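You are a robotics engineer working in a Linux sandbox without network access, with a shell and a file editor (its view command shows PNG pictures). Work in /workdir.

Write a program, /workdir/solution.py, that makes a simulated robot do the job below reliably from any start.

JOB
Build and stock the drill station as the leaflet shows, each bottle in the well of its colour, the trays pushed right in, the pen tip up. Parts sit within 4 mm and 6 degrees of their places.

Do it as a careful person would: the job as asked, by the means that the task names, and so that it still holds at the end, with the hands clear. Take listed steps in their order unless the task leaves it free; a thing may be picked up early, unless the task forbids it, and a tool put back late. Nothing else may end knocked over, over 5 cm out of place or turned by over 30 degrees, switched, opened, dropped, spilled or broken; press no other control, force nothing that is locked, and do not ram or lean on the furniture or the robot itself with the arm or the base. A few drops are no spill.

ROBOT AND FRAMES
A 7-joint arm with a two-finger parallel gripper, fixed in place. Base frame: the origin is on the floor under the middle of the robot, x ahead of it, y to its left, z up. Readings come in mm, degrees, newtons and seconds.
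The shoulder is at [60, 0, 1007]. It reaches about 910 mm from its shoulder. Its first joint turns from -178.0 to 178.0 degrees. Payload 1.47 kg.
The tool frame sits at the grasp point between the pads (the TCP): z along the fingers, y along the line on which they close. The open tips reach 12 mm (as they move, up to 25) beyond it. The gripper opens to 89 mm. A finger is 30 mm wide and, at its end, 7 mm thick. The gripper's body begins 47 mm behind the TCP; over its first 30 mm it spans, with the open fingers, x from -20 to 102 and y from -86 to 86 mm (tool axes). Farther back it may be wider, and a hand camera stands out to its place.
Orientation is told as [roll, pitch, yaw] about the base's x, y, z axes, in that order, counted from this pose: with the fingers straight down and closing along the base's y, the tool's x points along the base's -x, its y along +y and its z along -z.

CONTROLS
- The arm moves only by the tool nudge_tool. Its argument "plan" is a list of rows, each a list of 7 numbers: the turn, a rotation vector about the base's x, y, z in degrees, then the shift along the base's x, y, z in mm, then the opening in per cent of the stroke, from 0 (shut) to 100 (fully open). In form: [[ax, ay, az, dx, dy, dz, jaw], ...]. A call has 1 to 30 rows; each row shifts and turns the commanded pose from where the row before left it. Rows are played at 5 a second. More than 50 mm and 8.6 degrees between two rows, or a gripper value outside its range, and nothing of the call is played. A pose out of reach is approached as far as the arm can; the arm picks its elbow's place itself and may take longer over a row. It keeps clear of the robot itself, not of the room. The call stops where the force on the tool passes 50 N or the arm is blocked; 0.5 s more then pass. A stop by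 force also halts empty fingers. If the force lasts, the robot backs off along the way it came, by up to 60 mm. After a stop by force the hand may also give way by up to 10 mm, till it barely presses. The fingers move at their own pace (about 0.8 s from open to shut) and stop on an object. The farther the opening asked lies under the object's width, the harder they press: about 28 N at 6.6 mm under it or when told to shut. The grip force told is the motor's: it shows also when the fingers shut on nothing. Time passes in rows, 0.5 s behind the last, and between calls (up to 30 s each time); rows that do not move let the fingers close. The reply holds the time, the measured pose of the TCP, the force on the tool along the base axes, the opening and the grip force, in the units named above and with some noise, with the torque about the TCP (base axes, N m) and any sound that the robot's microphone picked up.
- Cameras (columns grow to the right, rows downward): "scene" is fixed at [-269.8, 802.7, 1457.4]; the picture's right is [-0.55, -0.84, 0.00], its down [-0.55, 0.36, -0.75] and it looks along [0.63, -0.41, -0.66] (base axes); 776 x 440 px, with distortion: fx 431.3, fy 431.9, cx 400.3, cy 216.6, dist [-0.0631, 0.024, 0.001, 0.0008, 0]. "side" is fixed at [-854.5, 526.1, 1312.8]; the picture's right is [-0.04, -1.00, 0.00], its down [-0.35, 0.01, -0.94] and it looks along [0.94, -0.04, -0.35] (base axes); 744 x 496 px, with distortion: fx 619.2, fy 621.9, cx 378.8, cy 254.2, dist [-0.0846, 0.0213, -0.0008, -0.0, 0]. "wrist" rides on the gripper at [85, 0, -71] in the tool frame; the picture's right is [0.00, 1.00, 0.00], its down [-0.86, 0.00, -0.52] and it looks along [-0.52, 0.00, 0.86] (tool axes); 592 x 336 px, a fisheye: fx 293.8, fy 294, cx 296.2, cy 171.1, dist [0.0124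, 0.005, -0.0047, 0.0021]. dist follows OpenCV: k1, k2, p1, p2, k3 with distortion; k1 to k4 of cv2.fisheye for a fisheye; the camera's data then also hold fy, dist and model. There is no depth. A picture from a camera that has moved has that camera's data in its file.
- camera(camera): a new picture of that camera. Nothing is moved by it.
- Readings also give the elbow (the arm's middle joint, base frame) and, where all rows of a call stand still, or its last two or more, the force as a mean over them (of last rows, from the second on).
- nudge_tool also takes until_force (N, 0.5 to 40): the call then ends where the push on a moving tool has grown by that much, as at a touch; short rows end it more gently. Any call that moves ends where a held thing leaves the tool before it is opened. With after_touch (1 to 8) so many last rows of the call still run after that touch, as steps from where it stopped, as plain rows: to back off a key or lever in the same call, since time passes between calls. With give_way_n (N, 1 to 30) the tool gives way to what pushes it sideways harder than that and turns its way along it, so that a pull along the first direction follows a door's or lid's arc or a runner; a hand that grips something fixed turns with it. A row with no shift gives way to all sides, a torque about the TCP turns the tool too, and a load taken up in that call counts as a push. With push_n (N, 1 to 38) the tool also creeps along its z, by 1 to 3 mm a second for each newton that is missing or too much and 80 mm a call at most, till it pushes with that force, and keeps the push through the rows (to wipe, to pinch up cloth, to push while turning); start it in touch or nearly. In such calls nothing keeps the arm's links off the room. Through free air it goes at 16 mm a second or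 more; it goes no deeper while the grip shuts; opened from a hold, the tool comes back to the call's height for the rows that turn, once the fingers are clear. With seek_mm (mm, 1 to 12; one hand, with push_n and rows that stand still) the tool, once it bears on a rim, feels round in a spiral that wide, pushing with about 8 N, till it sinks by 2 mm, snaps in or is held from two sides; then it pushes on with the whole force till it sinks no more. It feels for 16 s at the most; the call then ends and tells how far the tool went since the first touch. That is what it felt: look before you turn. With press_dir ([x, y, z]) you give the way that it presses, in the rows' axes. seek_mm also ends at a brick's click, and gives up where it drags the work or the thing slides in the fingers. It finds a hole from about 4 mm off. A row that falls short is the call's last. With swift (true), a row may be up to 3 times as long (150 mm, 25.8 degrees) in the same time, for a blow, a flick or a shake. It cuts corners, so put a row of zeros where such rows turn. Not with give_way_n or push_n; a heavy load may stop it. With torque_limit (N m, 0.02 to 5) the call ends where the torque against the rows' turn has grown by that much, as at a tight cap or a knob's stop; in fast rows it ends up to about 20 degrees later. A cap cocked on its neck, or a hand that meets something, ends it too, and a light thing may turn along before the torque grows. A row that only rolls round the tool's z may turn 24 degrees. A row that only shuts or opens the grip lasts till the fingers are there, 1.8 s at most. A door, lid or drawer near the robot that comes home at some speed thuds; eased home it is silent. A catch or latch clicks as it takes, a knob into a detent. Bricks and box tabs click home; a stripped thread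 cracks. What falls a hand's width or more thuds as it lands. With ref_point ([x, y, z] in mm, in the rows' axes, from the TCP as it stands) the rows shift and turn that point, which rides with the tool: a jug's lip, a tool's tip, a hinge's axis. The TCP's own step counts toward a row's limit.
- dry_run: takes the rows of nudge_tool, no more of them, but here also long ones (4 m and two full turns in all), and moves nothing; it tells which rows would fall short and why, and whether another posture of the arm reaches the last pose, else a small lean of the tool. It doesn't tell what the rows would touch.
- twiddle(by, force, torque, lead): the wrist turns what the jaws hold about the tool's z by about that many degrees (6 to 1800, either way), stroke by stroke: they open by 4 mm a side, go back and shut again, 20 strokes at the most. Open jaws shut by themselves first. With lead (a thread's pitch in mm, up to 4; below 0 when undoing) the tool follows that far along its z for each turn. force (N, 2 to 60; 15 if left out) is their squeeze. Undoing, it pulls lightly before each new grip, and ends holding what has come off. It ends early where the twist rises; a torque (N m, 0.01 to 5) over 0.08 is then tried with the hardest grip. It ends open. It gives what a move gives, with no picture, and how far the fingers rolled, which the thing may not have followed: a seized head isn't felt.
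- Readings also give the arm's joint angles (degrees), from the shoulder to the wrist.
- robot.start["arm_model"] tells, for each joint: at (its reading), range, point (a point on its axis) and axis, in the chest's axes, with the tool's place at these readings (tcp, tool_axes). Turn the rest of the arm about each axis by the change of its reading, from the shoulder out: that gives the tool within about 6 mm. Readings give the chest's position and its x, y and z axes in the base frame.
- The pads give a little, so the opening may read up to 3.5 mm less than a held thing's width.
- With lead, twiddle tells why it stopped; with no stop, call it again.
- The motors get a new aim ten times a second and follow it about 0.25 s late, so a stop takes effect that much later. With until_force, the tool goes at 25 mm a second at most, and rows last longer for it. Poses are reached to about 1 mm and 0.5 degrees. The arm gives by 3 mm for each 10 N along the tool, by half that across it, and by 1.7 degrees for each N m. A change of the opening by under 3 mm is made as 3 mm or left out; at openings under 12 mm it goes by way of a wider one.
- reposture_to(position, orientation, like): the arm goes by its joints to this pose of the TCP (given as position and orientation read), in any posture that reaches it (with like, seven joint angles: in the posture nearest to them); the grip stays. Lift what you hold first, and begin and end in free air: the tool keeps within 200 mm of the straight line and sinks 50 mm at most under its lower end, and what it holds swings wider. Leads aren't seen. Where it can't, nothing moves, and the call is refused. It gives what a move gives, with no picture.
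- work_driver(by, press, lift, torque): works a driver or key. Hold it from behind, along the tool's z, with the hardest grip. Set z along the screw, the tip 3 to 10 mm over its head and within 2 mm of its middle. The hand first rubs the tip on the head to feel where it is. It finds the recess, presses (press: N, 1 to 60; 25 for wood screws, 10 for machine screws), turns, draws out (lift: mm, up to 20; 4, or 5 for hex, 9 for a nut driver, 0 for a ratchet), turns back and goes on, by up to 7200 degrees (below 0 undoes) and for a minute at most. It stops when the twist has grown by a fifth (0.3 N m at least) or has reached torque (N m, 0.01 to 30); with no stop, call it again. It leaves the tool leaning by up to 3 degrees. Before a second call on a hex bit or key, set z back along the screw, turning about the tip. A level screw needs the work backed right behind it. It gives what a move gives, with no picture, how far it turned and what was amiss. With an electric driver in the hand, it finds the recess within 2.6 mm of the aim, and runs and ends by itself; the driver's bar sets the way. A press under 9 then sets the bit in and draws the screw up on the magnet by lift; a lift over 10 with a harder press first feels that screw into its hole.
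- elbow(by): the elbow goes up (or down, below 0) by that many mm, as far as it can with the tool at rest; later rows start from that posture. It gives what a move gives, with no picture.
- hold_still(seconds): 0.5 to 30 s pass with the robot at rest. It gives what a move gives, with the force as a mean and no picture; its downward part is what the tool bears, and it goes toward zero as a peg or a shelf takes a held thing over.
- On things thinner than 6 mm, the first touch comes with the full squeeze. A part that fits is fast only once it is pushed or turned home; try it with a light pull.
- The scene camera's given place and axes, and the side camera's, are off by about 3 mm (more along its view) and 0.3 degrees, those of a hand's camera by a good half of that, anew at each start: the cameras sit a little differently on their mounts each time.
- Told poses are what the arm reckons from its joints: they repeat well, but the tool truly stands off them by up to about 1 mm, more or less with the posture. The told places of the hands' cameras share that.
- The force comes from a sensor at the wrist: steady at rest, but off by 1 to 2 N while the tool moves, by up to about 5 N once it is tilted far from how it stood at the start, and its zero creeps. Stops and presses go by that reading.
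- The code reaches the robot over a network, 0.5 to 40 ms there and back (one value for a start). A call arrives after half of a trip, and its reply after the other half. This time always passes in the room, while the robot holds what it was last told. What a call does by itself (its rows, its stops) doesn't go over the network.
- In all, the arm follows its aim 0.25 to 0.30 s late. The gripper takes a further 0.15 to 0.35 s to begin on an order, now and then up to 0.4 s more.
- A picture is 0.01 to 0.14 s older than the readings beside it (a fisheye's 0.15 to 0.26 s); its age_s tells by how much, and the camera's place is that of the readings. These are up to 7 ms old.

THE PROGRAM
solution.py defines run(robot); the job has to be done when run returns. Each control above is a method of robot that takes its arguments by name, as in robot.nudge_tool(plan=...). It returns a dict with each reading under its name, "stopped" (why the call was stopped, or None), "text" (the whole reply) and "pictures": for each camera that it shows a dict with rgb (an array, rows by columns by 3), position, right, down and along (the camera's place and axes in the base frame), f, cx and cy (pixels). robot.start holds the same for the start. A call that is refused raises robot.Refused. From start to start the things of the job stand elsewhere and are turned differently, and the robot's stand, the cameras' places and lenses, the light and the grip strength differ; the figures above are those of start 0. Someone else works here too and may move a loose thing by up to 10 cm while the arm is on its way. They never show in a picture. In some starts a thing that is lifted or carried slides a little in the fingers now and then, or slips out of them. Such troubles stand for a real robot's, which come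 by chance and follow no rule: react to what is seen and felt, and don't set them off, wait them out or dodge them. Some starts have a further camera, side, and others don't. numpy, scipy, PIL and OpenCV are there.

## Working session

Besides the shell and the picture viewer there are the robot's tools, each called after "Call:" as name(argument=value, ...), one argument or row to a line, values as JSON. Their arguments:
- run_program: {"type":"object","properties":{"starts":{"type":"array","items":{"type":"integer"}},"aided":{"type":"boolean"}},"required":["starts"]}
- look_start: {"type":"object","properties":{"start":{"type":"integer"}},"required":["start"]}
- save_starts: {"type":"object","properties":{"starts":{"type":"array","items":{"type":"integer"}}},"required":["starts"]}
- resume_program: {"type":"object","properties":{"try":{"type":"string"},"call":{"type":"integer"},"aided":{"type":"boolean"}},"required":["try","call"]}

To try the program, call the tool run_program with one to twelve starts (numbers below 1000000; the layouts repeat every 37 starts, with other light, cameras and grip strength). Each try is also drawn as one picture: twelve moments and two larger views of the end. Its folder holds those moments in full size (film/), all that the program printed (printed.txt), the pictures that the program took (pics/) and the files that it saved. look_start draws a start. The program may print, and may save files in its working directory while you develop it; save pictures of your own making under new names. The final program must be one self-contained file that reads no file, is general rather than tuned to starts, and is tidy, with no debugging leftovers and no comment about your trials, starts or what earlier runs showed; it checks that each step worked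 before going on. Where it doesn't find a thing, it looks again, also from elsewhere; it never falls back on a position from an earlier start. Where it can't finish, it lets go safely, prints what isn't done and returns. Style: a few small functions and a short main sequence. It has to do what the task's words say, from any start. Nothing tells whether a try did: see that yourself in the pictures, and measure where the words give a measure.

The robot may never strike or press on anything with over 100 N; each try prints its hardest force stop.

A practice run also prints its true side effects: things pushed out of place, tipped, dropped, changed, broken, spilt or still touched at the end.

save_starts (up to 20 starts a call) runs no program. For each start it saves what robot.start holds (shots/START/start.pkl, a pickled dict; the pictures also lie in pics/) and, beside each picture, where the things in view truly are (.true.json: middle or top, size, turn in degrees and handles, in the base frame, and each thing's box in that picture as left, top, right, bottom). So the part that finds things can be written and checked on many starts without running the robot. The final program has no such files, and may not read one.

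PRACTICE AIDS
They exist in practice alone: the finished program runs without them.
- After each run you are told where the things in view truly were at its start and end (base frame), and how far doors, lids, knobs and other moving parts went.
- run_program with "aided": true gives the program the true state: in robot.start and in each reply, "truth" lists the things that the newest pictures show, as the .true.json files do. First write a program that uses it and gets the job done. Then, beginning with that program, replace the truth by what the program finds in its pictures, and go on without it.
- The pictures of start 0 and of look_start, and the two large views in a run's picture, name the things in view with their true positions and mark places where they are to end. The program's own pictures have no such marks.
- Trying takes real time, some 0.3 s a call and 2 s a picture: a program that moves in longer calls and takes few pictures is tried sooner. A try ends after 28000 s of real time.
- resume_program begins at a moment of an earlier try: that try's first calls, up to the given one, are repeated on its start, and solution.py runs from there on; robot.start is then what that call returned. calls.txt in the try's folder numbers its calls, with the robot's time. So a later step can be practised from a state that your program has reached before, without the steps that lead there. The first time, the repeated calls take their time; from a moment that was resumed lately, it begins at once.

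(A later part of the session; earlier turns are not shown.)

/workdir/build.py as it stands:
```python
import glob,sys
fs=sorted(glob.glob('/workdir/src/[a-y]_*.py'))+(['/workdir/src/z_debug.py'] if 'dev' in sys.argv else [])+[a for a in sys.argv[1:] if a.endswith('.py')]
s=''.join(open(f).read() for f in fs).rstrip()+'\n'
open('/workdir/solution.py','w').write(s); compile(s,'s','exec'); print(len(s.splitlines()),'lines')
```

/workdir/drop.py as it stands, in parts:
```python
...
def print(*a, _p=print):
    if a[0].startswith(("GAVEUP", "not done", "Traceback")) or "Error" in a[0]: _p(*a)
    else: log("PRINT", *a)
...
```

```bash
cd /workdir && cat src/e_bench.py src/f_plan.py
```

```text
# ---------------------------------------------------------------- the bench: what is where

SURE, SEEN, CONFIRMED = 0.62, 0.42, 0.24    # the agreement that ends a search; counts as found; as still there
LOOSE_HEIGHT = 58.0                     # loose things stand no higher over the table
TABLE_DROP = 267.0                      # about how far the table lies under the shoulder
TABLE = box(span(2400), span(2400), (-200, 0))
WALLS = [box(span(200, end * 700), span(1600), (0, 800)) for end in (-1, 1)]     # the table may end at a wall
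COLUMN = turned([(60, -600), (60, 60)])
UP = np.array([0.0, 0.0, 1.0])
# where on the table to look (from the base's middle), from how far, and the hand's spin and lean
SURVEY_LOOKS = (((-330, -30, 390, 0, 15), (-400, -40, 330, 70, 10), (340, -10, 400, 0, 15), (390, -40, 340, -70, 10),
                 (290, 50, 330, 0, 25)),
                ((-300, 60, 420, 40, 25), (-330, -130, 380, -30, 10), (330, -130, 380, 30, 10), (330, 80, 400, -40, 25)))
# the same from where a part was lost, with the half width of the area to search
SEARCH_LOOKS = ((150, ((0, 0, 300, 80, 0), (0, 0, 320, 0, 35), (0, 0, 300, -80, 0))),
                (250, ((0, 100, 380, 0, 35), (0, -100, 380, 0, 0))),
                (420, ((-230, 0, 400, 0, 20), (230, 0, 400, 0, 20), (-230, 0, 350, 60, 5), (230, 0, 350, -60, 5))))


class Bench:
    """The arm, and what it knows of the things on the table."""

    def __init__(self, robot):
        self.arm, self.base, self.rack = Arm(robot), base_part(), rack_part()
        self.things, self.mount, self.balance = [self.base], np.eye(4), np.ones(3)
        self.held = self.hold = None    # the part in the fingers and its pose in the tool frame
        self.fitted = []                # the parts that are in their seats
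        self.shunned = []               # the room that the wrist was bound for when the arm met something

    @property
    def table(self):
        return self.base.pose @ shift(z=-BASE_HEIGHT)

    def scene(self, *without):
        return [piece for thing in self.things if thing.pose is not None and thing not in without + (self.held,)
                for piece in thing.placed()]

    def obstacles(self, *without, headroom=0.0):
        square = self.table
        if self.rack.pose is not None:  # it stands squarer on the table than the base does
            square[:3, :3] = self.rack.pose[:3, :3]
        room = [(TABLE, self.table @ shift(z=headroom)), (COLUMN, shift(*self.arm.shoulder))]
        return self.scene(*without) + room + [(wall, square) for wall in WALLS] + self.shunned

    def load(self, tool):
        return self.held.placed(tool @ self.hold) if self.held else []

    def snap(self):
        self.arm.rest()                 # the picture lags behind the arm
        picture = self.arm.robot.camera(camera="wrist")["pictures"]["wrist"]
        view = View(picture, hand_at(self.arm.tool, self.arm.opening)[:6])
        view.correct(self.mount, self.balance)
        return view

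    def route(self, end):
        """Postures that lead to the end clear of everything, the arm raised no more than need be."""
        arm, obstacles = self.arm, self.obstacles(headroom=LOOSE_HEIGHT)

        def room(joints):
            tool = arm.forward(joints)[0]
            return clearance(hand_at(tool, arm.opening) + arm.links(joints) + self.load(tool), obstacles)

        def free(a, b):
            count = int(abs(b - a) @ [0.5, 0.5, 0.3, 0.4, 0.2, 0.2, 0.1]) + 3
            return all(room(joints) > margin for joints in np.linspace(a, b, count)[1:])

        def craned(joints, share):
            crane = np.r_[arm.bearing(arm.forward(joints)[1][5]), -5, 0, 80, joints[4:]]
            return joints + share * (crane - joints)

        def lifted(joints, share):
            higher = arm.solve(shift(z=200 * share) @ arm.forward(joints)[0], joints)
            return craned(joints, share) if higher is None else higher

        def ways():
            yield []
            for share, raised in product((0.15, 0.3, 0.5, 0.75, 1), (lifted, craned)):
                yield [raised((start + end) / 2, share)]
                yield [raised(start, share), raised(end, share)]

        start = arm.joints
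        margin = min(15, room(start) - 3, room(end) - 3)
        for way in ways():
            legs = list(zip([start] + way, way + [end]))
            if all(free(*leg) for leg in legs):
                return [joints for a, b in legs
                        for joints in np.linspace(a, b, 2 + int(abs(b - a)[[0, 4, 5]].max() / 75))[1:]]
        raise Barred("no free way")

    def swing(self, joints, tool=None):
        stopped = self.arm.swing(joints, tool)
        if stopped and not (self.held and self.arm.opening < 2.5):
            self.shunned += self.arm.links(joints)[:1]
        self.check(stopped)

    def travel(self, tool, joints):
        """Goes to a posture; where the way is barred, straight up first and straight down at the end."""
        arm = self.arm
        for lift in (0, 80, 160):
            high = shift(z=lift) @ tool
            end = arm.solve(high, joints) if lift else None
            try:
                for via in self.route(joints if end is None else end)[:-1]:
                    self.swing(via)
                if end is None:
                    return self.swing(joints, tool)
                self.swing(end, high)
                return self.check(arm.glide(tool))
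            except Barred:
                self.check(arm.advance(80 * UP * (arm.tool[2, 3] < arm.shoulder[2] + 100)))
        raise Setback("the arm finds no way")

    def check(self, stopped):
        """Raises if the load is gone or a move in free air was stopped."""
        if self.held and self.arm.opening < 2.5:
            raise Setback(f"the {self.held.name} slipped out of the fingers")
        if stopped:
            raise Setback(f"a move was stopped: {stopped}")

    def look(self, point, distance, spin=0, lean=20):
        """Views of a point: one, or none if it is out of reach. Spin 0 has the base's length across the picture."""
        arm = self.arm
        bearing, heading = arm.bearing(point), np.degrees(np.arctan2(*self.base.pose[1::-1, 1]))
        for tilt in sorted(range(0, 56, 5), key=lambda tilt: abs(tilt - lean)):
            tool = turn(z=bearing) @ turn(y=-tilt) @ turn(z=heading - bearing + spin + 180) @ DOWN
            tool[:3, 3] = point - tool[:3, :3] @ (CAMERA + distance * GAZE)
            joints = arm.solve(tool, arm.postures(tool)[0])
            if joints is not None and clearance(hand_at(tool, STROKE) + arm.links(joints),
                                                self.obstacles(headroom=LOOSE_HEIGHT)) > 20:
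                self.travel(tool, joints)
                if not self.held and arm.jaw < STROKE:
                    arm.grip(STROKE)
                return [self.snap()]
        return []

    def vacant(self, part, pose, *hollow):
        """Tells whether the other things leave the part room at this pose. It may reach into the base's hollows."""
        sunk = any(solid.gap(carry(inv(at) @ pose, part.middle)[None]) < 0 for solid, at in self.scene(part)[:1])
        return not sunk and clearance(part.placed(pose), self.scene(part, self.base, *hollow)) > -2.5

    def likeliest(self, part, guesses, views, spread, *hollow):
        """The best fit from guesses that are off by up to spread, and how well it agrees."""
        scene, reaches = self.scene(part), (5, 3, 2, 1.5) if spread[0] < 25 else (10, 6, 4, 2)
        found = [settle(part, guess, views, scene, spread, 0.04, reaches) for guess in guesses]
        found += [settle(part, part.end_for_end(pose), views, scene, spread, 0.04, reaches)
                  for pose, _ in sorted(found, key=score_of)[-2:]]
        return max([entry for entry in found if self.vacant(part, entry[0], *hollow)] + [(None, 0)], key=score_of)

    def guesses(self, part, rests, views, area, size, cell, count):
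        for rest in rests:
            poses = candidates(part, rest, views, area, size, cell)
            yield from islice((pose for pose in poses if self.vacant(part, pose)), count)

    def grounded(self, part, pose, views):
        """The pose refitted at the height of the table or a mat, if it is about there."""
        height = carry(inv(self.table) @ pose, part.corners)[:, 2].min()
        above = min(height, height - MAT, key=abs)
        if above > 4:
            return pose
        return fit(part, shift(z=-above) @ pose, views, self.scene(part), (8, 8, 0.01, 0.01, 0.01, 5))[0]

    def search(self, part, views, area, size, cell=2.0):
        """Finds a part in the rack or within an area of the table; its pose is None if it is not seen there."""
        slots = [] if self.rack.pose is None else [self.rack.pose @ shift(end * slot) @ turn(z=spin)
                                                   for slot in part.slots for end in (-1, 1) for spin in (0, 180)]
        slots = [slot for slot in slots if self.vacant(part, slot, self.rack)]
        pose, score = self.likeliest(part, slots, views, (10, 10, 0.5), self.rack)
        if score > SEEN:
            part.berth = part.pose = pose
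            return True
        guesses = self.guesses(part, part.rests, views, area, size, cell, int(2 * cell))
        pose, score = self.likeliest(part, guesses, views, [5 * cell] * 3)
        if score < SURE and part.last_seen is not None:
            guesses = self.guesses(part, part.tumbles(), views, area, size, 3.0, 1)
            askew, better = self.likeliest(part, guesses, views, (25, 25, 25))
            if better > max(score, SEEN) + 0.08:
                pose, score = askew, better
        part.pose = None if score < SEEN else self.grounded(part, pose, views) if cell < 4 else pose
        return part.pose is not None


def measure_base(bench):
    """Measures the base and the hand camera from close by; returns the views, or none if the base is not there."""
    base = bench.base
    views = [view for how in ((330, 0, 20), (270, 90, 0), (270, -90, 0), (260, 0, 0))
             for view in bench.look(base.pose[:3, 3], *how)]
    if len(views) < 2:
        return []
    base.pose, _ = fit(base, base.pose, views[:1], [], (30, 30, 10, 0.01, 0.01, 10), reaches=(12, 8, 5))
    base.pose, mount = calibrate(base, views)
    for view in views:
        view.correct(mount, np.ones(3))
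    if agreement(base, base.pose, views, []) < 0.6:
        return []
    bench.mount, bench.balance = mount, colour_cast(base, views)
    for view in views:
        view.correct(bench.mount, bench.balance)
    return views


def find_base(bench, views):
    """Finds the base in these views or, failing that, by looking round; returns close views of it."""
    base, foot = bench.base, shift(*bench.arm.shoulder) @ shift(z=-TABLE_DROP)
    for bearing in (30, -10, 70, 30):
        if bench.search(base, views, foot @ shift(400), (450, 800), cell=4.0):
            close = measure_base(bench)
            if close:
                return close
        base.pose = foot @ turn(z=bearing) @ shift(450, 0, BASE_HEIGHT) @ turn(z=-90)
        views = [view for view in views if view.hand] + bench.look(base.pose[:3, 3], 450)
    raise Setback("the base was not found")


def survey(bench, parts):
    """Finds the base, the leaflet behind it, and the rack and the parts on both sides of it."""
    first = [View(picture) for picture in bench.arm.robot.start["pictures"].values()]
    views, leaflet = find_base(bench, first), leaflet_part()
    fixed = [view for view in first if view.lens["model"] != "fisheye"]
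    for view in fixed:
        view.correct(np.eye(4), colour_cast(bench.base, [view]))
    things = sorted([bench.rack] + parts, key=lambda thing: -thing.solids[0].radius)
    bench.things += [leaflet] + things
    bench.search(leaflet, fixed + views, bench.table @ shift(0, 280), (450, 200), cell=6.0)
    for looks in SURVEY_LOOKS:
        views += [view for x, y, *how in looks for view in bench.look(carry(bench.table, np.array([x, y, 0])), *how)]
        missing = [thing for thing in things if thing.pose is None]
        if all([bench.search(thing, views, bench.table @ shift(0, -40), (620, 240)) for thing in missing]):
            return


def track_base(bench, views, lost=False):
    """Brings the base's pose, and that of all that stands in it, up to date; tells whether it was seen."""
    base, before = bench.base, bench.base.pose
    scene, guesses = bench.scene(base) + bench.load(bench.arm.tool), around(before, 6)
    if lost:
        scene, guesses = [], candidates(base, base.rests[0], views, bench.table, (130, 130), 3)[:6]
    pose, score = best_fit(base, guesses, views, scene, (4, 4, 0.3, 0.01, 0.01, 2), 0.6)
    if score > SEEN:
        for thing in bench.fitted + [base]:
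            thing.pose = pose @ inv(before) @ thing.pose
    return score > SEEN


def look_round(bench, part, near):
    """Searches for a part near a point, and then further off."""
    views, area = [], shift(*near[:2] - bench.table[:2, 3]) @ bench.table
    for size, looks in SEARCH_LOOKS:
        views += [view for x, y, *how in looks for view in bench.look(carry(area, np.array([x, y, 0])), *how)]
        if views and bench.search(part, views, area, (size, min(size, 320))):
            return True
    return False


def find_again(bench, part):
    """Looks for a part whose place is not known; one that turns up far from where it was lost gets a closer look."""
    near = bench.table[:3, 3] if part.last_seen is None else part.last_seen
    if not look_round(bench, part, near):
        print(f"the {part.name} was not found")
        return False
    found = carry(part.pose, part.middle)
    return norm((found - near)[:2]) < 110 or look_round(bench, part.lose(), found)


# ---------------------------------------------------------------- choosing how to take a part

@dataclass(eq=False)
class Seat:
    """Where a part is to go, in the station's frame."""
    pose: np.ndarray
    depth: float                # how far it slides in
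    way_out: tuple = (0, 0, 1)
    ride: float = 0.0           # how high over its seat it slides
    final: bool = True          # False where it is only set down

    def short_by(self, distance):
        """The shift, in the station's frame, of a part that still has so far to go."""
        return distance * np.array(self.way_out, float) + (0, 0, self.ride)


@dataclass(eq=False)
class Passage:
    """The hand's way between free air and a part: straight down from the hover, then along the lane."""
    tool: np.ndarray
    hover: np.ndarray
    postures: list              # (cost, joints at the hover), the easiest first
    opening: float

    @property
    def rise(self):
        return self.hover[2, 3] - self.tool[2, 3]


class Plan:
    """A grip with its two passages; goal is the seat's pose, or one that is alike."""

    def __init__(self, grip, seat, taking, placing, goal):
        self.grip, self.seat, self.taking, self.placing, self.goal = grip, seat, taking, placing, goal
        self.cost, self.start, self.end = min(
            ((grip.cost + first + second + abs(start - end) @ [1, 1, 1, 1, 2, 1, 0.5] / 120, start, end)
             for (first, start), (second, end) in product(taking.postures, placing.postures)), key=first_of)


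def lean(tool):
    return angle(tool[:3, 2], np.array([0, 0, -1]))


def alike(part, pose):
    """All poses in which the part looks as at this one."""
    return [pose @ turn(z=spin) for spin in range(0, 360, part.period or 15)]


class Planner:
    """Finds ways to move one part while all else stays where it is."""

    def __init__(self, bench, part):
        self.arm, self.part, self.station, self.known = bench.arm, part, bench.base.pose, {}
        self.scene, self.obstacles = bench.scene(part), bench.obstacles(part)
        self.roomy = self.scene + [(TABLE, bench.table @ shift(z=LOOSE_HEIGHT))]
        self.berth_free = part.berth is not None and bench.vacant(part, part.berth, bench.rack)

    def passage(self, grip, pose, lane=(0, 0, 0), gaps=(8, 4.5)):
        """The way to the part at a pose with this grip, or None. The fingers stand off by the wider gap if they can."""
        key = (np.round(pose @ grip.tool, 2) + 0).tobytes(), grip.width, gaps
            self.known[key] = self.sweep(grip, pose, np.array(lane), gaps)

    def sweep(self, grip, pose, lane, gaps):
        arm, part, tool = self.arm, self.part, pose @ grip.tool
        if not arm.within_reach(tool):
            return None
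        wide, narrow = (clearance(hand_at(tool, grip.width + 2 * gap), self.obstacles) for gap in gaps)
        gap, least = (gaps[0], wide) if wide > min(narrow, 4) - 0.5 else (gaps[1], narrow)
        steps = [share * lane for share in np.linspace(0, 1, 1 + int(norm(lane) / 20))[1:]]
        steps += [lane + (0, 0, height) for height in range(12, 220, 12)]
        tools, opening = [tool], grip.width + 2 * gap
        for step in steps:
            tools.insert(0, shift(*step) @ tool)
            hand = hand_at(tools[0], opening)
            least = min(least, clearance(hand, self.obstacles))
            if least < 0.8:
                return None
            if step[2] > 40 and min(clearance(hand, self.roomy + part.placed(pose)),
                                    clearance(part.placed(shift(*step) @ pose), self.roomy)) > 22:
                break
        cost, postures = lean(tool) / 10 + max(5 - least, 0) + (gaps[0] - gap) / 2, []
        for guess in arm.postures(tool):
            track = arm.follow(tools[:-1:2] + [tool], guess)
            if track and min(clearance(arm.links(joints), self.obstacles) for joints in track) > 0:
                postures.append((cost + max(map(arm.strain, track)), track[0]))
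        return Passage(tool, tools[0], sorted(postures, key=first_of), opening) if postures else None

    def promising(self, pairs):
        """Of (pose, grip) pairs, those with the hand from above, the easiest first."""
        def effort(pair):
            tool = pair[0] @ pair[1].tool
            return lean(tool) / 10 + abs(self.arm.roll(tool)) / 90 + pair[1].cost

        return sorted((pair for pair in pairs if lean(pair[0] @ pair[1].tool) < 58), key=effort)

    def way_in(self, grip, seat):
        """The best (passage, goal) that brings the part, held with this grip, into the seat, or None."""
        lane = self.station[:3, :3] @ seat.short_by(seat.depth + 8) * (seat.ride > 0)
        found = [(self.passage(grip, self.station @ goal, lane, (5, 3)), goal)
                 for goal, _ in self.promising([(goal, grip) for goal in alike(self.part, seat.pose)])]
        return min(filter(first_of, found), key=lambda entry: entry[0].postures[0][0], default=None)

    def best(self, pose, seat, enough):
        """The best of the first few plans that move the part from a pose into a seat, or None."""
        plans = (Plan(grip, seat, taking, *placing)
                 for _, grip in self.promising([(pose, grip) for grip in self.part.grips])
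                 if (taking := self.passage(grip, pose)) and (placing := self.way_in(grip, seat)))
        return min(islice(plans, enough), key=lambda plan: plan.cost, default=None)

    def spots(self, rest):
        """Free places before the base where the part could be set down, turned as in this pose."""
        rest = shift(z=-BASE_HEIGHT) @ self.part.resting(rest, MAT - 1 if rest[2, 2] > 0.99 else 0)
        for yaw in sorted(range(-150, 181, 30), key=abs) if self.part.period or abs(rest[2, 2]) < 0.99 else [0]:
            poses = [shift(x, -135) @ turn(z=yaw) @ rest for x in (30, 0, 60, -30, 90, -60, 120)]
            rooms = [clearance(self.part.placed(self.station @ pose), self.scene) // 5 for pose in poses]
            if max(rooms) > 0:
                yield Seat(poses[np.argmax(rooms)], 0, final=False)

    def stopovers(self):
        """Where the part would rest no less upright than it did: in the rack, or on the table."""
        part = self.part
        if self.berth_free:
            yield Seat(inv(self.station) @ part.berth, TAB, final=False)
        for rest in part.rests[bool(part.slots):]:
            if rest[2, 2] > part.pose[2, 2] - 0.6:
                yield from self.spots(rest)

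    def anywhere(self):
        return chain(self.stopovers(), self.spots(self.part.pose))

    def move(self, seat):
        """A plan that leads into the seat, to a stopover from which one does, or at least into the open; or None."""
        pose = self.part.pose
        direct = self.best(pose, seat, 6)
        if direct and direct.cost < 22:
            return direct
        choices = [(direct.cost, direct)] if direct else []
        for stopover in self.stopovers():
            onward = self.best(self.station @ stopover.pose, seat, 1)
            first = onward and self.best(pose, stopover, 3)
            if first:
                choices.append(((first.cost + onward.cost) / 2 + 10, first))
        if choices:
            return min(choices, key=first_of)[1]
        return next(filter(None, (self.best(pose, stopover, 3) for stopover in self.anywhere())), None)

    def onward(self, hold, seats):
        """A plan that brings the held part, as it now sits in the fingers, into one of the seats or sets it down."""
        arm = self.arm
        grip, here = Grip(inv(hold), arm.opening), Passage(arm.tool, arm.tool, [(0, arm.joints)], arm.opening)
        for seat in chain(seats, self.anywhere()):
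            if placing := self.way_in(grip, seat):
                return Plan(grip, seat, here, *placing)
        raise Setback(f"the {self.part.name} cannot be put down as it is held")

    def rakes(self, way):
        """Poses of the shut hand for drawing the part this way, behind it or on its top: tool, bite, longest stroke."""
        part, corners = self.part, carry(self.part.pose, self.part.corners)
        top = corners[corners[:, 2] > corners[:, 2].max() - 1.5].mean(0)
        foot = np.r_[carry(part.pose, part.middle / 4)[:2], corners[:, 2].min() + 2]    # near one end, so that it turns
        holds = [(foot, -way, -1.5, 120)]
        holds += [(top - trail * way, UP, 1.2, 40 if part.period else 2 * trail) for trail in (4, 10)]  # round things roll
        for (point, out, bite, longest), tilt, spin in product(holds, (0, 45), range(0, 360, 90)):
            tool = turn(z=self.arm.bearing(top)) @ turn(y=-tilt) @ turn(z=spin) @ DOWN
            tips = carry(tool, np.vstack([finger.corners for finger in hand_solids(0)[:2]]))
            tips = tips[tips[:, 2] < tips[:, 2].min() + 0.5]
            tool = shift(*point - tips[tips @ way < (tips @ way).min() + 3].mean(0)) @ tool
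            while clearance(hand_at(tool, 0), part.placed()) < 2:
                tool = shift(*out) @ tool
            yield tool, bite, longest

    def raking(self):
        """The passage, bite and stroke by which the shut fingers best draw the part into the open and within reach."""
        part, choices = self.part, []
        if part.pose is part.berth:
            raise Setback(f"the fingers cannot get at the {part.name}")

        def room(offset):
            return clearance(part.placed(shift(*offset) @ part.pose), self.scene)

        def merit(offset):
            distance = norm((carry(part.pose, part.middle) + offset - self.arm.shoulder)[:2])
            return min(room(offset), 15) - 0.2 * max(abs(distance - 450) - 100, 0)

        for way in (turn(z=heading)[:3, 0] for heading in range(0, 360, 30)):
            if merit(20 * way) > merit(0 * way) - 1:
                for tool, bite, longest in self.rakes(way):
                    passage = self.passage(Grip(inv(part.pose) @ tool, 0), part.pose, gaps=(0, 0))
                    for stroke in np.linspace(0, longest * way, 7)[1:] if passage else ():
                        hand = hand_at(shift(*stroke) @ tool, 0)
                        if min(room(stroke), clearance(hand, self.scene)) < min(room(0 * way) - 1, 3):
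                            break
                        choices.append((merit(stroke) - bite - passage.postures[0][0] / 10, passage, bite, stroke))
        if not choices:
            raise Setback(f"the fingers cannot get at the {part.name}")
        return max(choices, key=first_of)[1:]
```

```bash
cd /workdir && cat src/g_job.py src/z_debug.py
```

```text
# ---------------------------------------------------------------- handling

PROBES = np.vstack([(0, 0), circle(1.3, count=6), circle(2.6, count=6)[:, ::-1]])


def take(bench, part, plan):
    """Goes over the part, makes sure of its place, grips it and lifts it."""
    arm, grip, way = bench.arm, plan.grip, plan.taking
    arm.grip(way.opening)
    bench.travel(way.hover, plan.start)
    for height in (32, 0):
        pose, score = settle(part, part.pose, [bench.snap()], bench.scene(part), (5, 5, 1), 0.15)
        if score < CONFIRMED or norm((carry(pose, part.middle) - carry(part.pose, part.middle))[:2]) > 6:
            raise Setback(f"the {part.name} is not where it was")
        part.pose, tool = pose, pose @ grip.tool
        arm.align(shift(z=arm.aim[2, 3] - tool[2, 3]) @ tool)
        if arm.glide(shift(z=height) @ tool, 4, until_force=5) and arm.tool[2, 3] - tool[2, 3] > 4:
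            raise Fumbled(f"the fingers met something at the {part.name}")
    arm.grip(0)
    if not -4.5 < arm.opening - grip.width < 2:
        raise Fumbled(f"the fingers missed the {part.name}")
    astray = carry(inv(arm.tool), tool[:3, 3]) * (1, 0, 1)
    bench.held, bench.hold = part, shift(*astray) @ inv(grip.tool)
    bench.check(arm.advance(20 * UP, 3))
    bench.check(arm.glide(shift(z=way.rise) @ tool))


def rake(bench, part):
    """Draws a part that the fingers cannot get round into the open, with their tips behind it or on its top."""
    arm, (way, bite, stroke) = bench.arm, Planner(bench, part).raking()
    bench.travel(way.hover, way.postures[0][1])
    arm.grip(0)
    arm.align(way.hover)
    if not arm.glide(shift(z=10) @ way.tool, 5, until_force=4) and arm.advance(-26 * UP, 1, until_force=3):
        arm.advance(-bite * UP)
        arm.advance(stroke, 3, until_force=10)
    arm.advance(way.rise * UP, 10)
    part.lose(carry(part.pose, part.middle) + stroke)


def regauge(bench, view):
    """Measures how the part sits in the fingers; it may have slid or swivelled between the pads."""
    arm, part, scene = bench.arm, bench.held, bench.scene()
    tips = arm.tool @ shift(z=tip_reach(arm.opening) - 6)

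    def tried(slide):
        guess = tips @ slide @ inv(tips) @ arm.tool @ bench.hold
        return fit(part, guess, [view], scene, (3, 1, 3, 0.5, 4, 1.5), tips)

    pose, score = tried(np.eye(4))
    if score < 0.7:
        slides = [shift(x, 0, z) for radius in (5, 10) for x, z in circle(radius, count=8)]
        slides += [turn(y=swivel) for swivel in (-22, -14, -7, 7, 14, 22)]
        pose, score = max((pose, max(score + 0.15, 0.6)), *map(tried, slides), key=score_of)
    if agreement(part, pose, [view], scene) > CONFIRMED:
        bench.hold = inv(arm.tool) @ pose


def line_up(bench, plan):
    """Takes a picture of the held part and the base; raises if the plan no longer fits them."""
    view, middle = bench.snap(), bench.base.pose[:3, 3]
    bench.check(None)
    regauge(bench, view)
    if not track_base(bench, [view]) and plan.seat.final:
        track_base(bench, bench.look(middle, 330) + bench.look(middle, 330, 30, 35), lost=True)
        raise Setback("the base is not where it was")
    offset, rotation = difference(plan.grip.tool, inv(bench.hold))
    if norm(offset) > 4.5 or norm(rotation) > 4:
        raise Setback(f"the {bench.held.name} has shifted in the fingers")


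class Lane:
    """The hand's last straight way, on which it brings a part into its seat."""

    def __init__(self, bench, plan):
        self.arm, self.seat, self.axes = bench.arm, plan.seat, bench.base.pose[:3, :3]
        self.home, self.out = bench.base.pose @ plan.goal @ inv(bench.hold), self.axes @ plan.seat.way_out

    def at(self, distance, aside=(0, 0)):
        return shift(*self.axes @ (self.seat.short_by(distance) + (*aside, 0))) @ self.home

    def to_go(self):
        return (self.arm.tool[:3, 3] - self.home[:3, 3]) @ self.out

    def press(self, distance, stride, force):
        """Goes on from where the hand is till so much is left to go; tells whether a touch stopped it."""
        return self.arm.advance((distance - self.to_go()) * self.out, stride, until_force=force)

    def enter(self):
        """Goes to the lane's mouth: over it first, then down."""
        mouth = self.at(self.seat.depth + 8)
        return (self.arm.glide(shift(z=self.arm.aim[2, 3] - mouth[2, 3]) @ mouth)
                or self.arm.glide(mouth, 5, until_force=6))

    def lower_in(self):
        """Lowers the part into its hole; where it bears on the rim, tries again a little to each side."""
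        arm, depth = self.arm, self.seat.depth
        for aside in PROBES:
            arm.align(self.at(depth + 3, aside))
            if not (self.press(depth - 4.5, 0.7, 3) and self.press(depth - 4.5, 0.7, 3)):
                if self.press(-3, 1, 5) and self.to_go() > 2.5:
                    self.press(-3, 1, 8)
                return self.to_go() < depth / 2
            if arm.opening < 2.5:
                break
        return False

    def slide_in(self):
        """Slides the part in over its rails as far as the back, and lowers it onto them."""
        arm, depth = self.arm, self.seat.depth
        for aside in (0, -1, 1, -2, 2):
            arm.align(self.at(depth + 4, (aside, 0)))
            if not (self.press(depth - 10, 1, 3) and self.press(depth - 10, 1, 3)) or arm.opening < 2.5:
                break
        for distance, stride, force in ((8, 4, 3), (8, 2, 5), (0, 0.8, 2.5), (0, 0.8, 2.5)):
            if distance + 1 < self.to_go() < depth - 6:
                self.press(distance, stride, force)
        if self.to_go() < 3.5:
            arm.advance(-(self.seat.ride + 2) * UP, 0.5, until_force=2)
        return self.to_go() < 3.5

    def leave(self, rise):
        self.arm.advance(25 * self.out, 8)
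        self.arm.advance(self.out * (60, 60, 0) + max(rise - 25 * self.out[2], 0) * UP)


def deliver(bench, plan):
    """Carries the held part to the plan's seat, puts it in and lets go."""
    arm, part, seat = bench.arm, bench.held, plan.seat
    bench.travel(plan.placing.hover, plan.end)
    line_up(bench, plan)
    bench.check(Lane(bench, plan).enter())
    if seat.depth:
        line_up(bench, plan)
    lane = Lane(bench, plan)
    if not seat.depth:
        lane.press(-12, 1, 3)
    elif not (lane.slide_in() if seat.ride else lane.lower_in()):
        bench.check(None)
        arm.advance((seat.depth + 8 - lane.to_go()) * lane.out, 5)
        raise Setback(f"the {part.name} does not go in")
    bench.check(None)
    part.pose, bench.held = arm.tool @ bench.hold, None
    arm.grip(plan.placing.opening)
    lane.leave(plan.placing.rise)


def push_home(bench, part, plan):
    """Pushes a tray that stands out right in, with the shut fingers on its handle's end."""
    lane, tray = Lane(bench, plan), part.placed(bench.base.pose @ plan.goal)
    bench.arm.grip(0)
    bench.travel(plan.placing.hover, plan.end)
    bench.check(lane.enter())
    lane.press(next(distance for distance in range(120) if clearance(hand_at(lane.at(distance), 0), tray) > -0.5), 2, 4)
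    lane.leave(plan.placing.rise)


def misfit(bench, part, seat, views):
    """How far the views show the part off its seat, 1 being the tolerance; None if they do not show it there."""
    goal = min((bench.base.pose @ pose for pose in alike(part, seat.pose)), key=lambda pose: norm(pose - part.pose))
    guesses = [goal] + [shift(*bench.base.pose[:3, :3] @ seat.way_out * short) @ goal for short in (6, 12)]
    pose, score = best_fit(part, guesses, views, bench.scene(part), (3, 3, 2, 2, 2, 3), 0.5)
    if score < (SEEN + CONFIRMED) / 2:
        return None
    part.pose = pose
    return max(norm(carry(pose, part.middle) - carry(goal, part.middle)) / 4, norm(difference(goal, pose)[1]) / 6)


def confirm(bench, part, seat):
    """Like misfit, by a look from where the hand is and, if that leaves a doubt, from elsewhere."""
    views, off = [], None
    for how in (None, (230, 0, 40), (230, 120, 25), (230, -120, 25)):
        if off is None or off > 0.8:
            views = (views[1:] + bench.look(carry(part.pose, part.middle), *how)) if how else [bench.snap()]
            track_base(bench, views)
            off = misfit(bench, part, seat, views)
    return off


def recover(bench, part):
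    """After a setback, brings the hand into free air; a part that it does not hold has to be looked for."""
    arm = bench.arm
    if bench.held and arm.opening < 2.5:
        bench.held = None
        part.lose(arm.tool[:3, 3])
    elif not bench.held and part.pose is not None:
        part.lose()
    if not bench.held:
        arm.grip(max(arm.jaw, arm.opening + 10))
    arm.advance(max(bench.table[2, 3] + 190 - arm.tool[2, 3], 0) * UP, 10)


def seated(bench, part, plan):
    """Checks a part that was just put in; one that is off its seat or found elsewhere has to be taken again."""
    bench.fitted.append(part)
    off, put = confirm(bench, part, plan.seat), part.pose
    if plan.seat.ride and off is not None and off > 0.8:
        push_home(bench, part, plan)
        off = confirm(bench, part, plan.seat)
    if off is None and not find_again(bench, part.lose()):
        print(f"the {part.name} went in, but cannot be seen there")
        part.pose, off = put, 0
    if off is None or off > 1.3:
        bench.fitted.remove(part)
    return part in bench.fitted


def assemble(bench, part, seat):
    """Brings one part into its seat, trying again after a setback; tells whether it is there."""
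    fumbles = retries = 0
    for _ in range(20):
        try:
            if bench.held:
                retries += 1
                plan = Planner(bench, part).onward(bench.hold, [plan.seat] if retries < 4 else [])
            elif part.pose is None and not find_again(bench, part):
                return False
            elif fumbles < 2 and (plan := Planner(bench, part).move(seat)):
                retries = 0
                take(bench, part, plan)
            else:
                fumbles = 0
                rake(bench, part)
                continue
            deliver(bench, plan)
            if not plan.seat.final:
                part.lose()
            elif seated(bench, part, plan):
                return True
        except Setback as setback:
            print(setback)
            if part in bench.fitted:
                return True
            fumbles += isinstance(setback, Fumbled)
            recover(bench, part)
    return False


def put_down(bench):
    """Lets go of what the hand still holds: at a free place, or else straight below."""
    try:
        deliver(bench, Planner(bench, bench.held).onward(bench.hold, []))
    except Setback:
        bench.arm.advance(-400 * UP, 10, until_force=4)
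        bench.arm.grip(bench.arm.opening + 15)
        bench.arm.advance(100 * UP)


def leaflet_steps():
    """The parts with their seats, in the leaflet's order."""
    steps = [(bottle_part(colour), Seat(shift(*well, -WELL_DEPTH), WELL_DEPTH)) for colour, well in WELLS.items()]
    steps += [(side_part("left side"), Seat(shift(-SIDE_X, TOWER_Y), TAB)),
              (side_part("right side"), Seat(shift(SIDE_X, TOWER_Y) @ turn(z=180), TAB)),
              (back_part(), Seat(shift(0, BACK_Y), TAB)),
              (roof_part(), Seat(shift(0, TOWER_Y, TOWER_HEIGHT), 8))]
    steps += [(tray_part(colour), Seat(shift(0, BACK_Y - 3, top), 98, (0, -1, 0), 3))
              for colour, top in RAIL_TOPS.items()]
    return steps + [(pen_part(), Seat(shift(*PEN_HOLE, -2.5), TAB)),
                    (pot_part(), Seat(shift(0, TOWER_Y, TOWER_HEIGHT + 8), 12))]


def build(bench, steps):
    for part, seat in steps:
        if not assemble(bench, part, seat):
            raise Setback(f"giving up at the {part.name}")
    bench.arm.advance(60 * UP)


def run(robot):
    bench, steps = Bench(robot), leaflet_steps()
    parts = [part for part, _ in steps]
    try:
        survey(bench, parts)
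        build(bench, steps)
    except Setback as setback:
        print(setback)
        if bench.held:
            put_down(bench)
    print("not done:", ", ".join(part.name for part in parts if part not in bench.fitted) or "nothing")




# ================= development hooks
import pickle, sys, traceback
_L = open("log.txt", "w"); _S = []; _B = [None]; _T = [0.0]
def log(*a):
    _L.write("%6.1f " % _T[0] + " ".join(str(x) for x in a) + "\n"); _L.flush()
def r1(v, n=1): return np.round(np.asarray(v, float), n).tolist()
def loc(P):
    b = _B[0].base.pose
    return r1((inv(b) @ P)[:3, 3]) if b is not None else r1(P[:3, 3])
_note = Arm.note
def note(self, reply, aim=None):
    _T[0] = reply["time_s"]; self.reply = reply; self.force = reply["force"]
    t = reply["text"]
    for line in t.split("\n"):
        if any(k in line.lower() for k in ("sound", "heard", "thud", "click", "seek", "short", "left the")): log("   TEXT", line[:250])
    return _note(self, reply, aim)
Arm.note = note
def _wrap_move(name):
    f = getattr(Arm, name)
    def g(self, *a, **k):
        before = self.tool
        r = f(self, *a, **k)
        tool = a[0] if name == "glide" else (a[1] if len(a) > 1 else None)
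        e = difference(inv(_B[0].base.pose) @ tool, inv(_B[0].base.pose) @ self.tool) if tool is not None else ([], [])
        log("  ", name, loc(self.tool), "err", r1(e[0]), r1(e[1]), "F", r1(self.force), "w", self.opening,
            "J" + str(r1(self.joints, 0)) + (" dJ %.0f" % abs(self.joints - a[0]).max()) if name == "swing" else "J%d,%d" % (self.joints[4], self.joints[6]), k.get("until_force", ""), (r or "").replace("stopped in row", "STOP")[:60].split(": the force on the tool changed")[0])
        return r
    setattr(Arm, name, g)
_wrap_move("glide"); _wrap_move("swing")
_grip = Arm.grip
def grip(self, o):
    _grip(self, o); log("   grip", round(o, 1), "->", self.opening, self.reply["grasp_force"], "F", r1(self.force))
Arm.grip = grip
_init = Bench.__init__
def init(self, robot):
    _init(self, robot); _B[0] = self
    pickle.dump({k: robot.start[k] for k in ("arm_model", "chest position")}, open("start.pkl", "wb"))
Bench.__init__ = init
_snap = Bench.snap
def snap(self):
    v = _snap(self); v.n = len(_S)
    _S.append(dict(tool=self.arm.tool, opening=self.arm.opening, mount=self.mount, balance=self.balance, held=self.held and self.held.name, hold=self.hold,
                   poses={t.name: t.pose for t in self.things}, cam={k: x for k, x in v.lens.items() if k != "rgb"}, fits=[], why=sys._getframe(1).f_code.co_name))
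    pickle.dump(_S, open("states.pkl", "wb"))
    return v
Bench.snap = snap
_fit = fit
def fit(part, guess, views, *a, **k):
    pose, score = _fit(part, guess, views, *a, **k)
    who = sys._getframe(1).f_code.co_name
    if who == "best_fit": who = sys._getframe(2).f_code.co_name
    if who not in ("search", "settle", "grounded", "calibrate", "<listcomp>", "<genexpr>", "<lambda>") and hasattr(views[0], "n"):
        b = _B[0].base.pose; d = difference(inv(b) @ guess @ shift(*part.middle), inv(b) @ pose @ shift(*part.middle))
        if who != "tried" or sys._getframe(2).f_code.co_name == "regauge" and (not _S[views[-1].n]["fits"] or score > max(f[3] for f in _S[views[-1].n]["fits"]) + .03): log(" fit", who, part.name, "pic", views[-1].n, "score %.2f" % score, "d", r1(d[0]), r1(d[1]))
        _S[views[-1].n]["fits"].append((part.name, guess, pose, score))
    return pose, score
_settle = settle
def settle(part, guess, views, *a, **k):
    pose, score = _settle(part, guess, views, *a, **k)
    if sys._getframe(1).f_code.co_name == "take":
        b = _B[0].base.pose; d = difference(inv(b) @ guess @ shift(*part.middle), inv(b) @ pose @ shift(*part.middle))
        log(" fit take", part.name, "pic", views[-1].n, "score %.2f" % score, "d", r1(d[0]), r1(d[1]))
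        _S[views[-1].n]["fits"].append((part.name, guess, pose, score))
    return pose, score
_search = Bench.search
def search(self, part, views, *a, **k):
    r = _search(self, part, views, *a, **k)
    log(" search", part.name, len(views), r and (loc(part.pose), "yaw %.0f tilt %.1f score %.2f" % (np.degrees(np.arctan2(*(inv(self.base.pose) @ part.pose)[1::-1, 1])) - 90,
        angle(part.pose[:3, 2], np.array([0, 0, 1.])), agreement(part, part.pose, views, self.scene(part)))))
    return r
Bench.search = search
_move = Planner.move
def move(self, seat):
    p = _move(self, seat); part = self.part
    if p: log("PLAN", part.name, "" if p.seat is seat else "PARK" + str(r1(p.goal[:3, 3], 0)) + "up%.1f" % p.goal[2, 2], "lean %.0f/%.0f cost %.1f w %.1f" % (lean(p.taking.tool), lean(p.placing.tool), p.cost, p.grip.width), r1(p.start, 0), r1(p.end, 0))
    else: log("PLAN none", part.name)
    return p
Planner.move = move
_onward = Planner.onward
def onward(self, hold, seats):
    p = _onward(self, hold, seats)
    log("ONWARD", "final" if p.seat.final else "PARK", r1(p.goal[:3, 3]), "lean %.0f" % lean(p.placing.tool))
    return p
Planner.onward = onward
_raking = Planner.raking
def raking(self):
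    r = _raking(self); log("RAKE", self.part.name, loc(r[0].tool), r[1], r1(self.station[:3, :3].T @ r[2])); return r
Planner.raking = raking
_misfit = misfit
def misfit(bench, part, seat, views):
    r = _misfit(bench, part, seat, views); log("MISFIT", part.name, r and round(r, 2), loc(part.pose)); return r
for _n in ("lower_in", "slide_in"):
    def _g(self, f=getattr(Lane, _n), n=_n):
        t = _T[0]; r = f(self); log("INSERT", n, r, "to go %.1f" % self.to_go(), "took %.0f" % (_T[0] - t)); return r
    setattr(Lane, _n, _g)
_sb = Setback.__init__
def sb(self, *a):
    _sb(self, *a); log("SETBACK", *a)
Setback.__init__ = sb
_run = run
def run(robot):
    try:
        _run(robot)
    except Exception:
        log(traceback.format_exc()); print(traceback.format_exc()[-600:])
    b = _B[0]
    for t in b.things:
        if t.pose is not None: log("END", t.name, loc(t.pose))
    log("BASE", r1(b.base.pose[:3, 3]))
    pickle.dump(_S, open("states.pkl", "wb"))
```

```bash
cd /workdir && rm drop.py && python build.py dev && grep -c "DROP\b" solution.py; grep -n "_todo\|forced" solution.py; python -c "import ast,sys; ast.parse(open('solution.py').read()); print('ok')"; cat lg.sh; cat t8.py | head -60
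```

```text
1635 lines
2
ok
#!/bin/bash
# lg.sh run from to
awk -v a=$2 -v b=$3 '$1+0>=a && $1+0<=b && $1 ~ /^[0-9.]+$/ && $2!="END"' runs/$1/log.txt | sed -E 's/, /,/g; s/\.0([],])/\1/g; s/ +/ /g' | cut -c1-${4:-170}
from dev import *
import time
class R: 
    def __init__(s,k): s.start=load(k)
LF=pickle.load(open('leaflets.pkl','rb'))
def world(s):
    bench=Bench(R(s)); steps=leaflet_steps(); T=truth(s); N={p.name:p for p,_ in steps}
    b=[t for t in T if t['name']=='station base'][0]; bench.base.pose=shift(*b['centre'][:2],762)@turn(z=b['yaw'])
    sides=sorted([t for t in T if 'side' in t['name']],key=lambda t:norm(np.array(t['centre'])-b['centre']))
    for n,t in zip(('left side','right side'),sides): N[n].pose=shift(*t['centre'][:2],762)@turn(z=t['yaw'])@shift(-3)
    rack=rack_part(); rack.pose=N['left side'].pose@shift(90); N['back'].pose=rack.pose@shift(40); N['pen'].pose=rack.pose@shift(100)
    for t in T:
        w=t['name'].split(); c=t['centre']
        if w[-1]=='tray': N[w[0]+' tray'].pose=shift(*c[:2],746)@turn(z=t['yaw'])@shift(0,60)
        if w[-1]=='roof': N['roof'].pose=shift(*c[:2],746)@turn(z=t['yaw'])
        if w[-1]=='bottle':
            p=N[w[0]+' bottle']
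            if c[2]>762: p.pose=shift(*c[:2],746)
            else:
                out=np.sign((inv(bench.base.pose)@np.r_[c,1])[0]); p.pose=shift(*c)@turn(z=b['yaw']+(0 if out>0 else 180))@turn(y=90)@shift(z=-25.4)
    L=leaflet_part(); L.pose=LF[s] if s not in(2,34) else None
    bench.things+=[p for p,_ in steps]+[rack,L]
    return bench,steps
if __name__=='__main__':
  ONLY=[a for a in sys.argv[1:] if not a.isdigit()]
  for s in [int(a) for a in sys.argv[1:] if a.isdigit()]:
    bench,steps=world(s); t0=time.time(); out=[]
    for p,seat in steps:
        if p.pose is not None and (len(ONLY)==0 or any(o in p.name for o in ONLY)):
            for leg in range(3):
                try:
                    pl=Planner(bench,p).move(seat)
                    r1=bench.route(pl.start); bench.arm.joints=pl.start; bench.held=p; bench.hold=inv(pl.grip.tool); bench.arm.opening=pl.grip.width
                    r2=bench.route(pl.end); bench.arm.joints=pl.end; bench.held=None
                except Setback as e: out.append(f'!!{p.name}:{e}'); bench.held=None; break
                if pl.cost>5 or pl.seat is not seat or len(r1)>3 or len(r2)>3: out.append('%s%s %d/%d c%.0f%s%s'%(p.name.replace(' bottle','').replace(' tray','T').replace(' side',''),'' if pl.seat is seat else '[PARK]',lean(pl.taking.tool),lean(pl.placing.tool),pl.cost,('F' if abs(pl.start[4])>100 else '')+('f' if abs(pl.end[4])>100 else '')+('H' if 'tray' in p.name and pl.grip.tool[1,0]<0 else ''),'' if len(r1)+len(r2)==2 else ' v%d%d'%(len(r1),len(r2))))
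                if ONLY: out.append(str(pl.end.round().astype(int).tolist()))
                p.pose=bench.base.pose@pl.goal
                if pl.seat is seat: break
        p.pose=bench.base.pose@seat.pose
    print(s,'%.0fs'%(time.time()-t0),' | '.join(out),flush=True)
```

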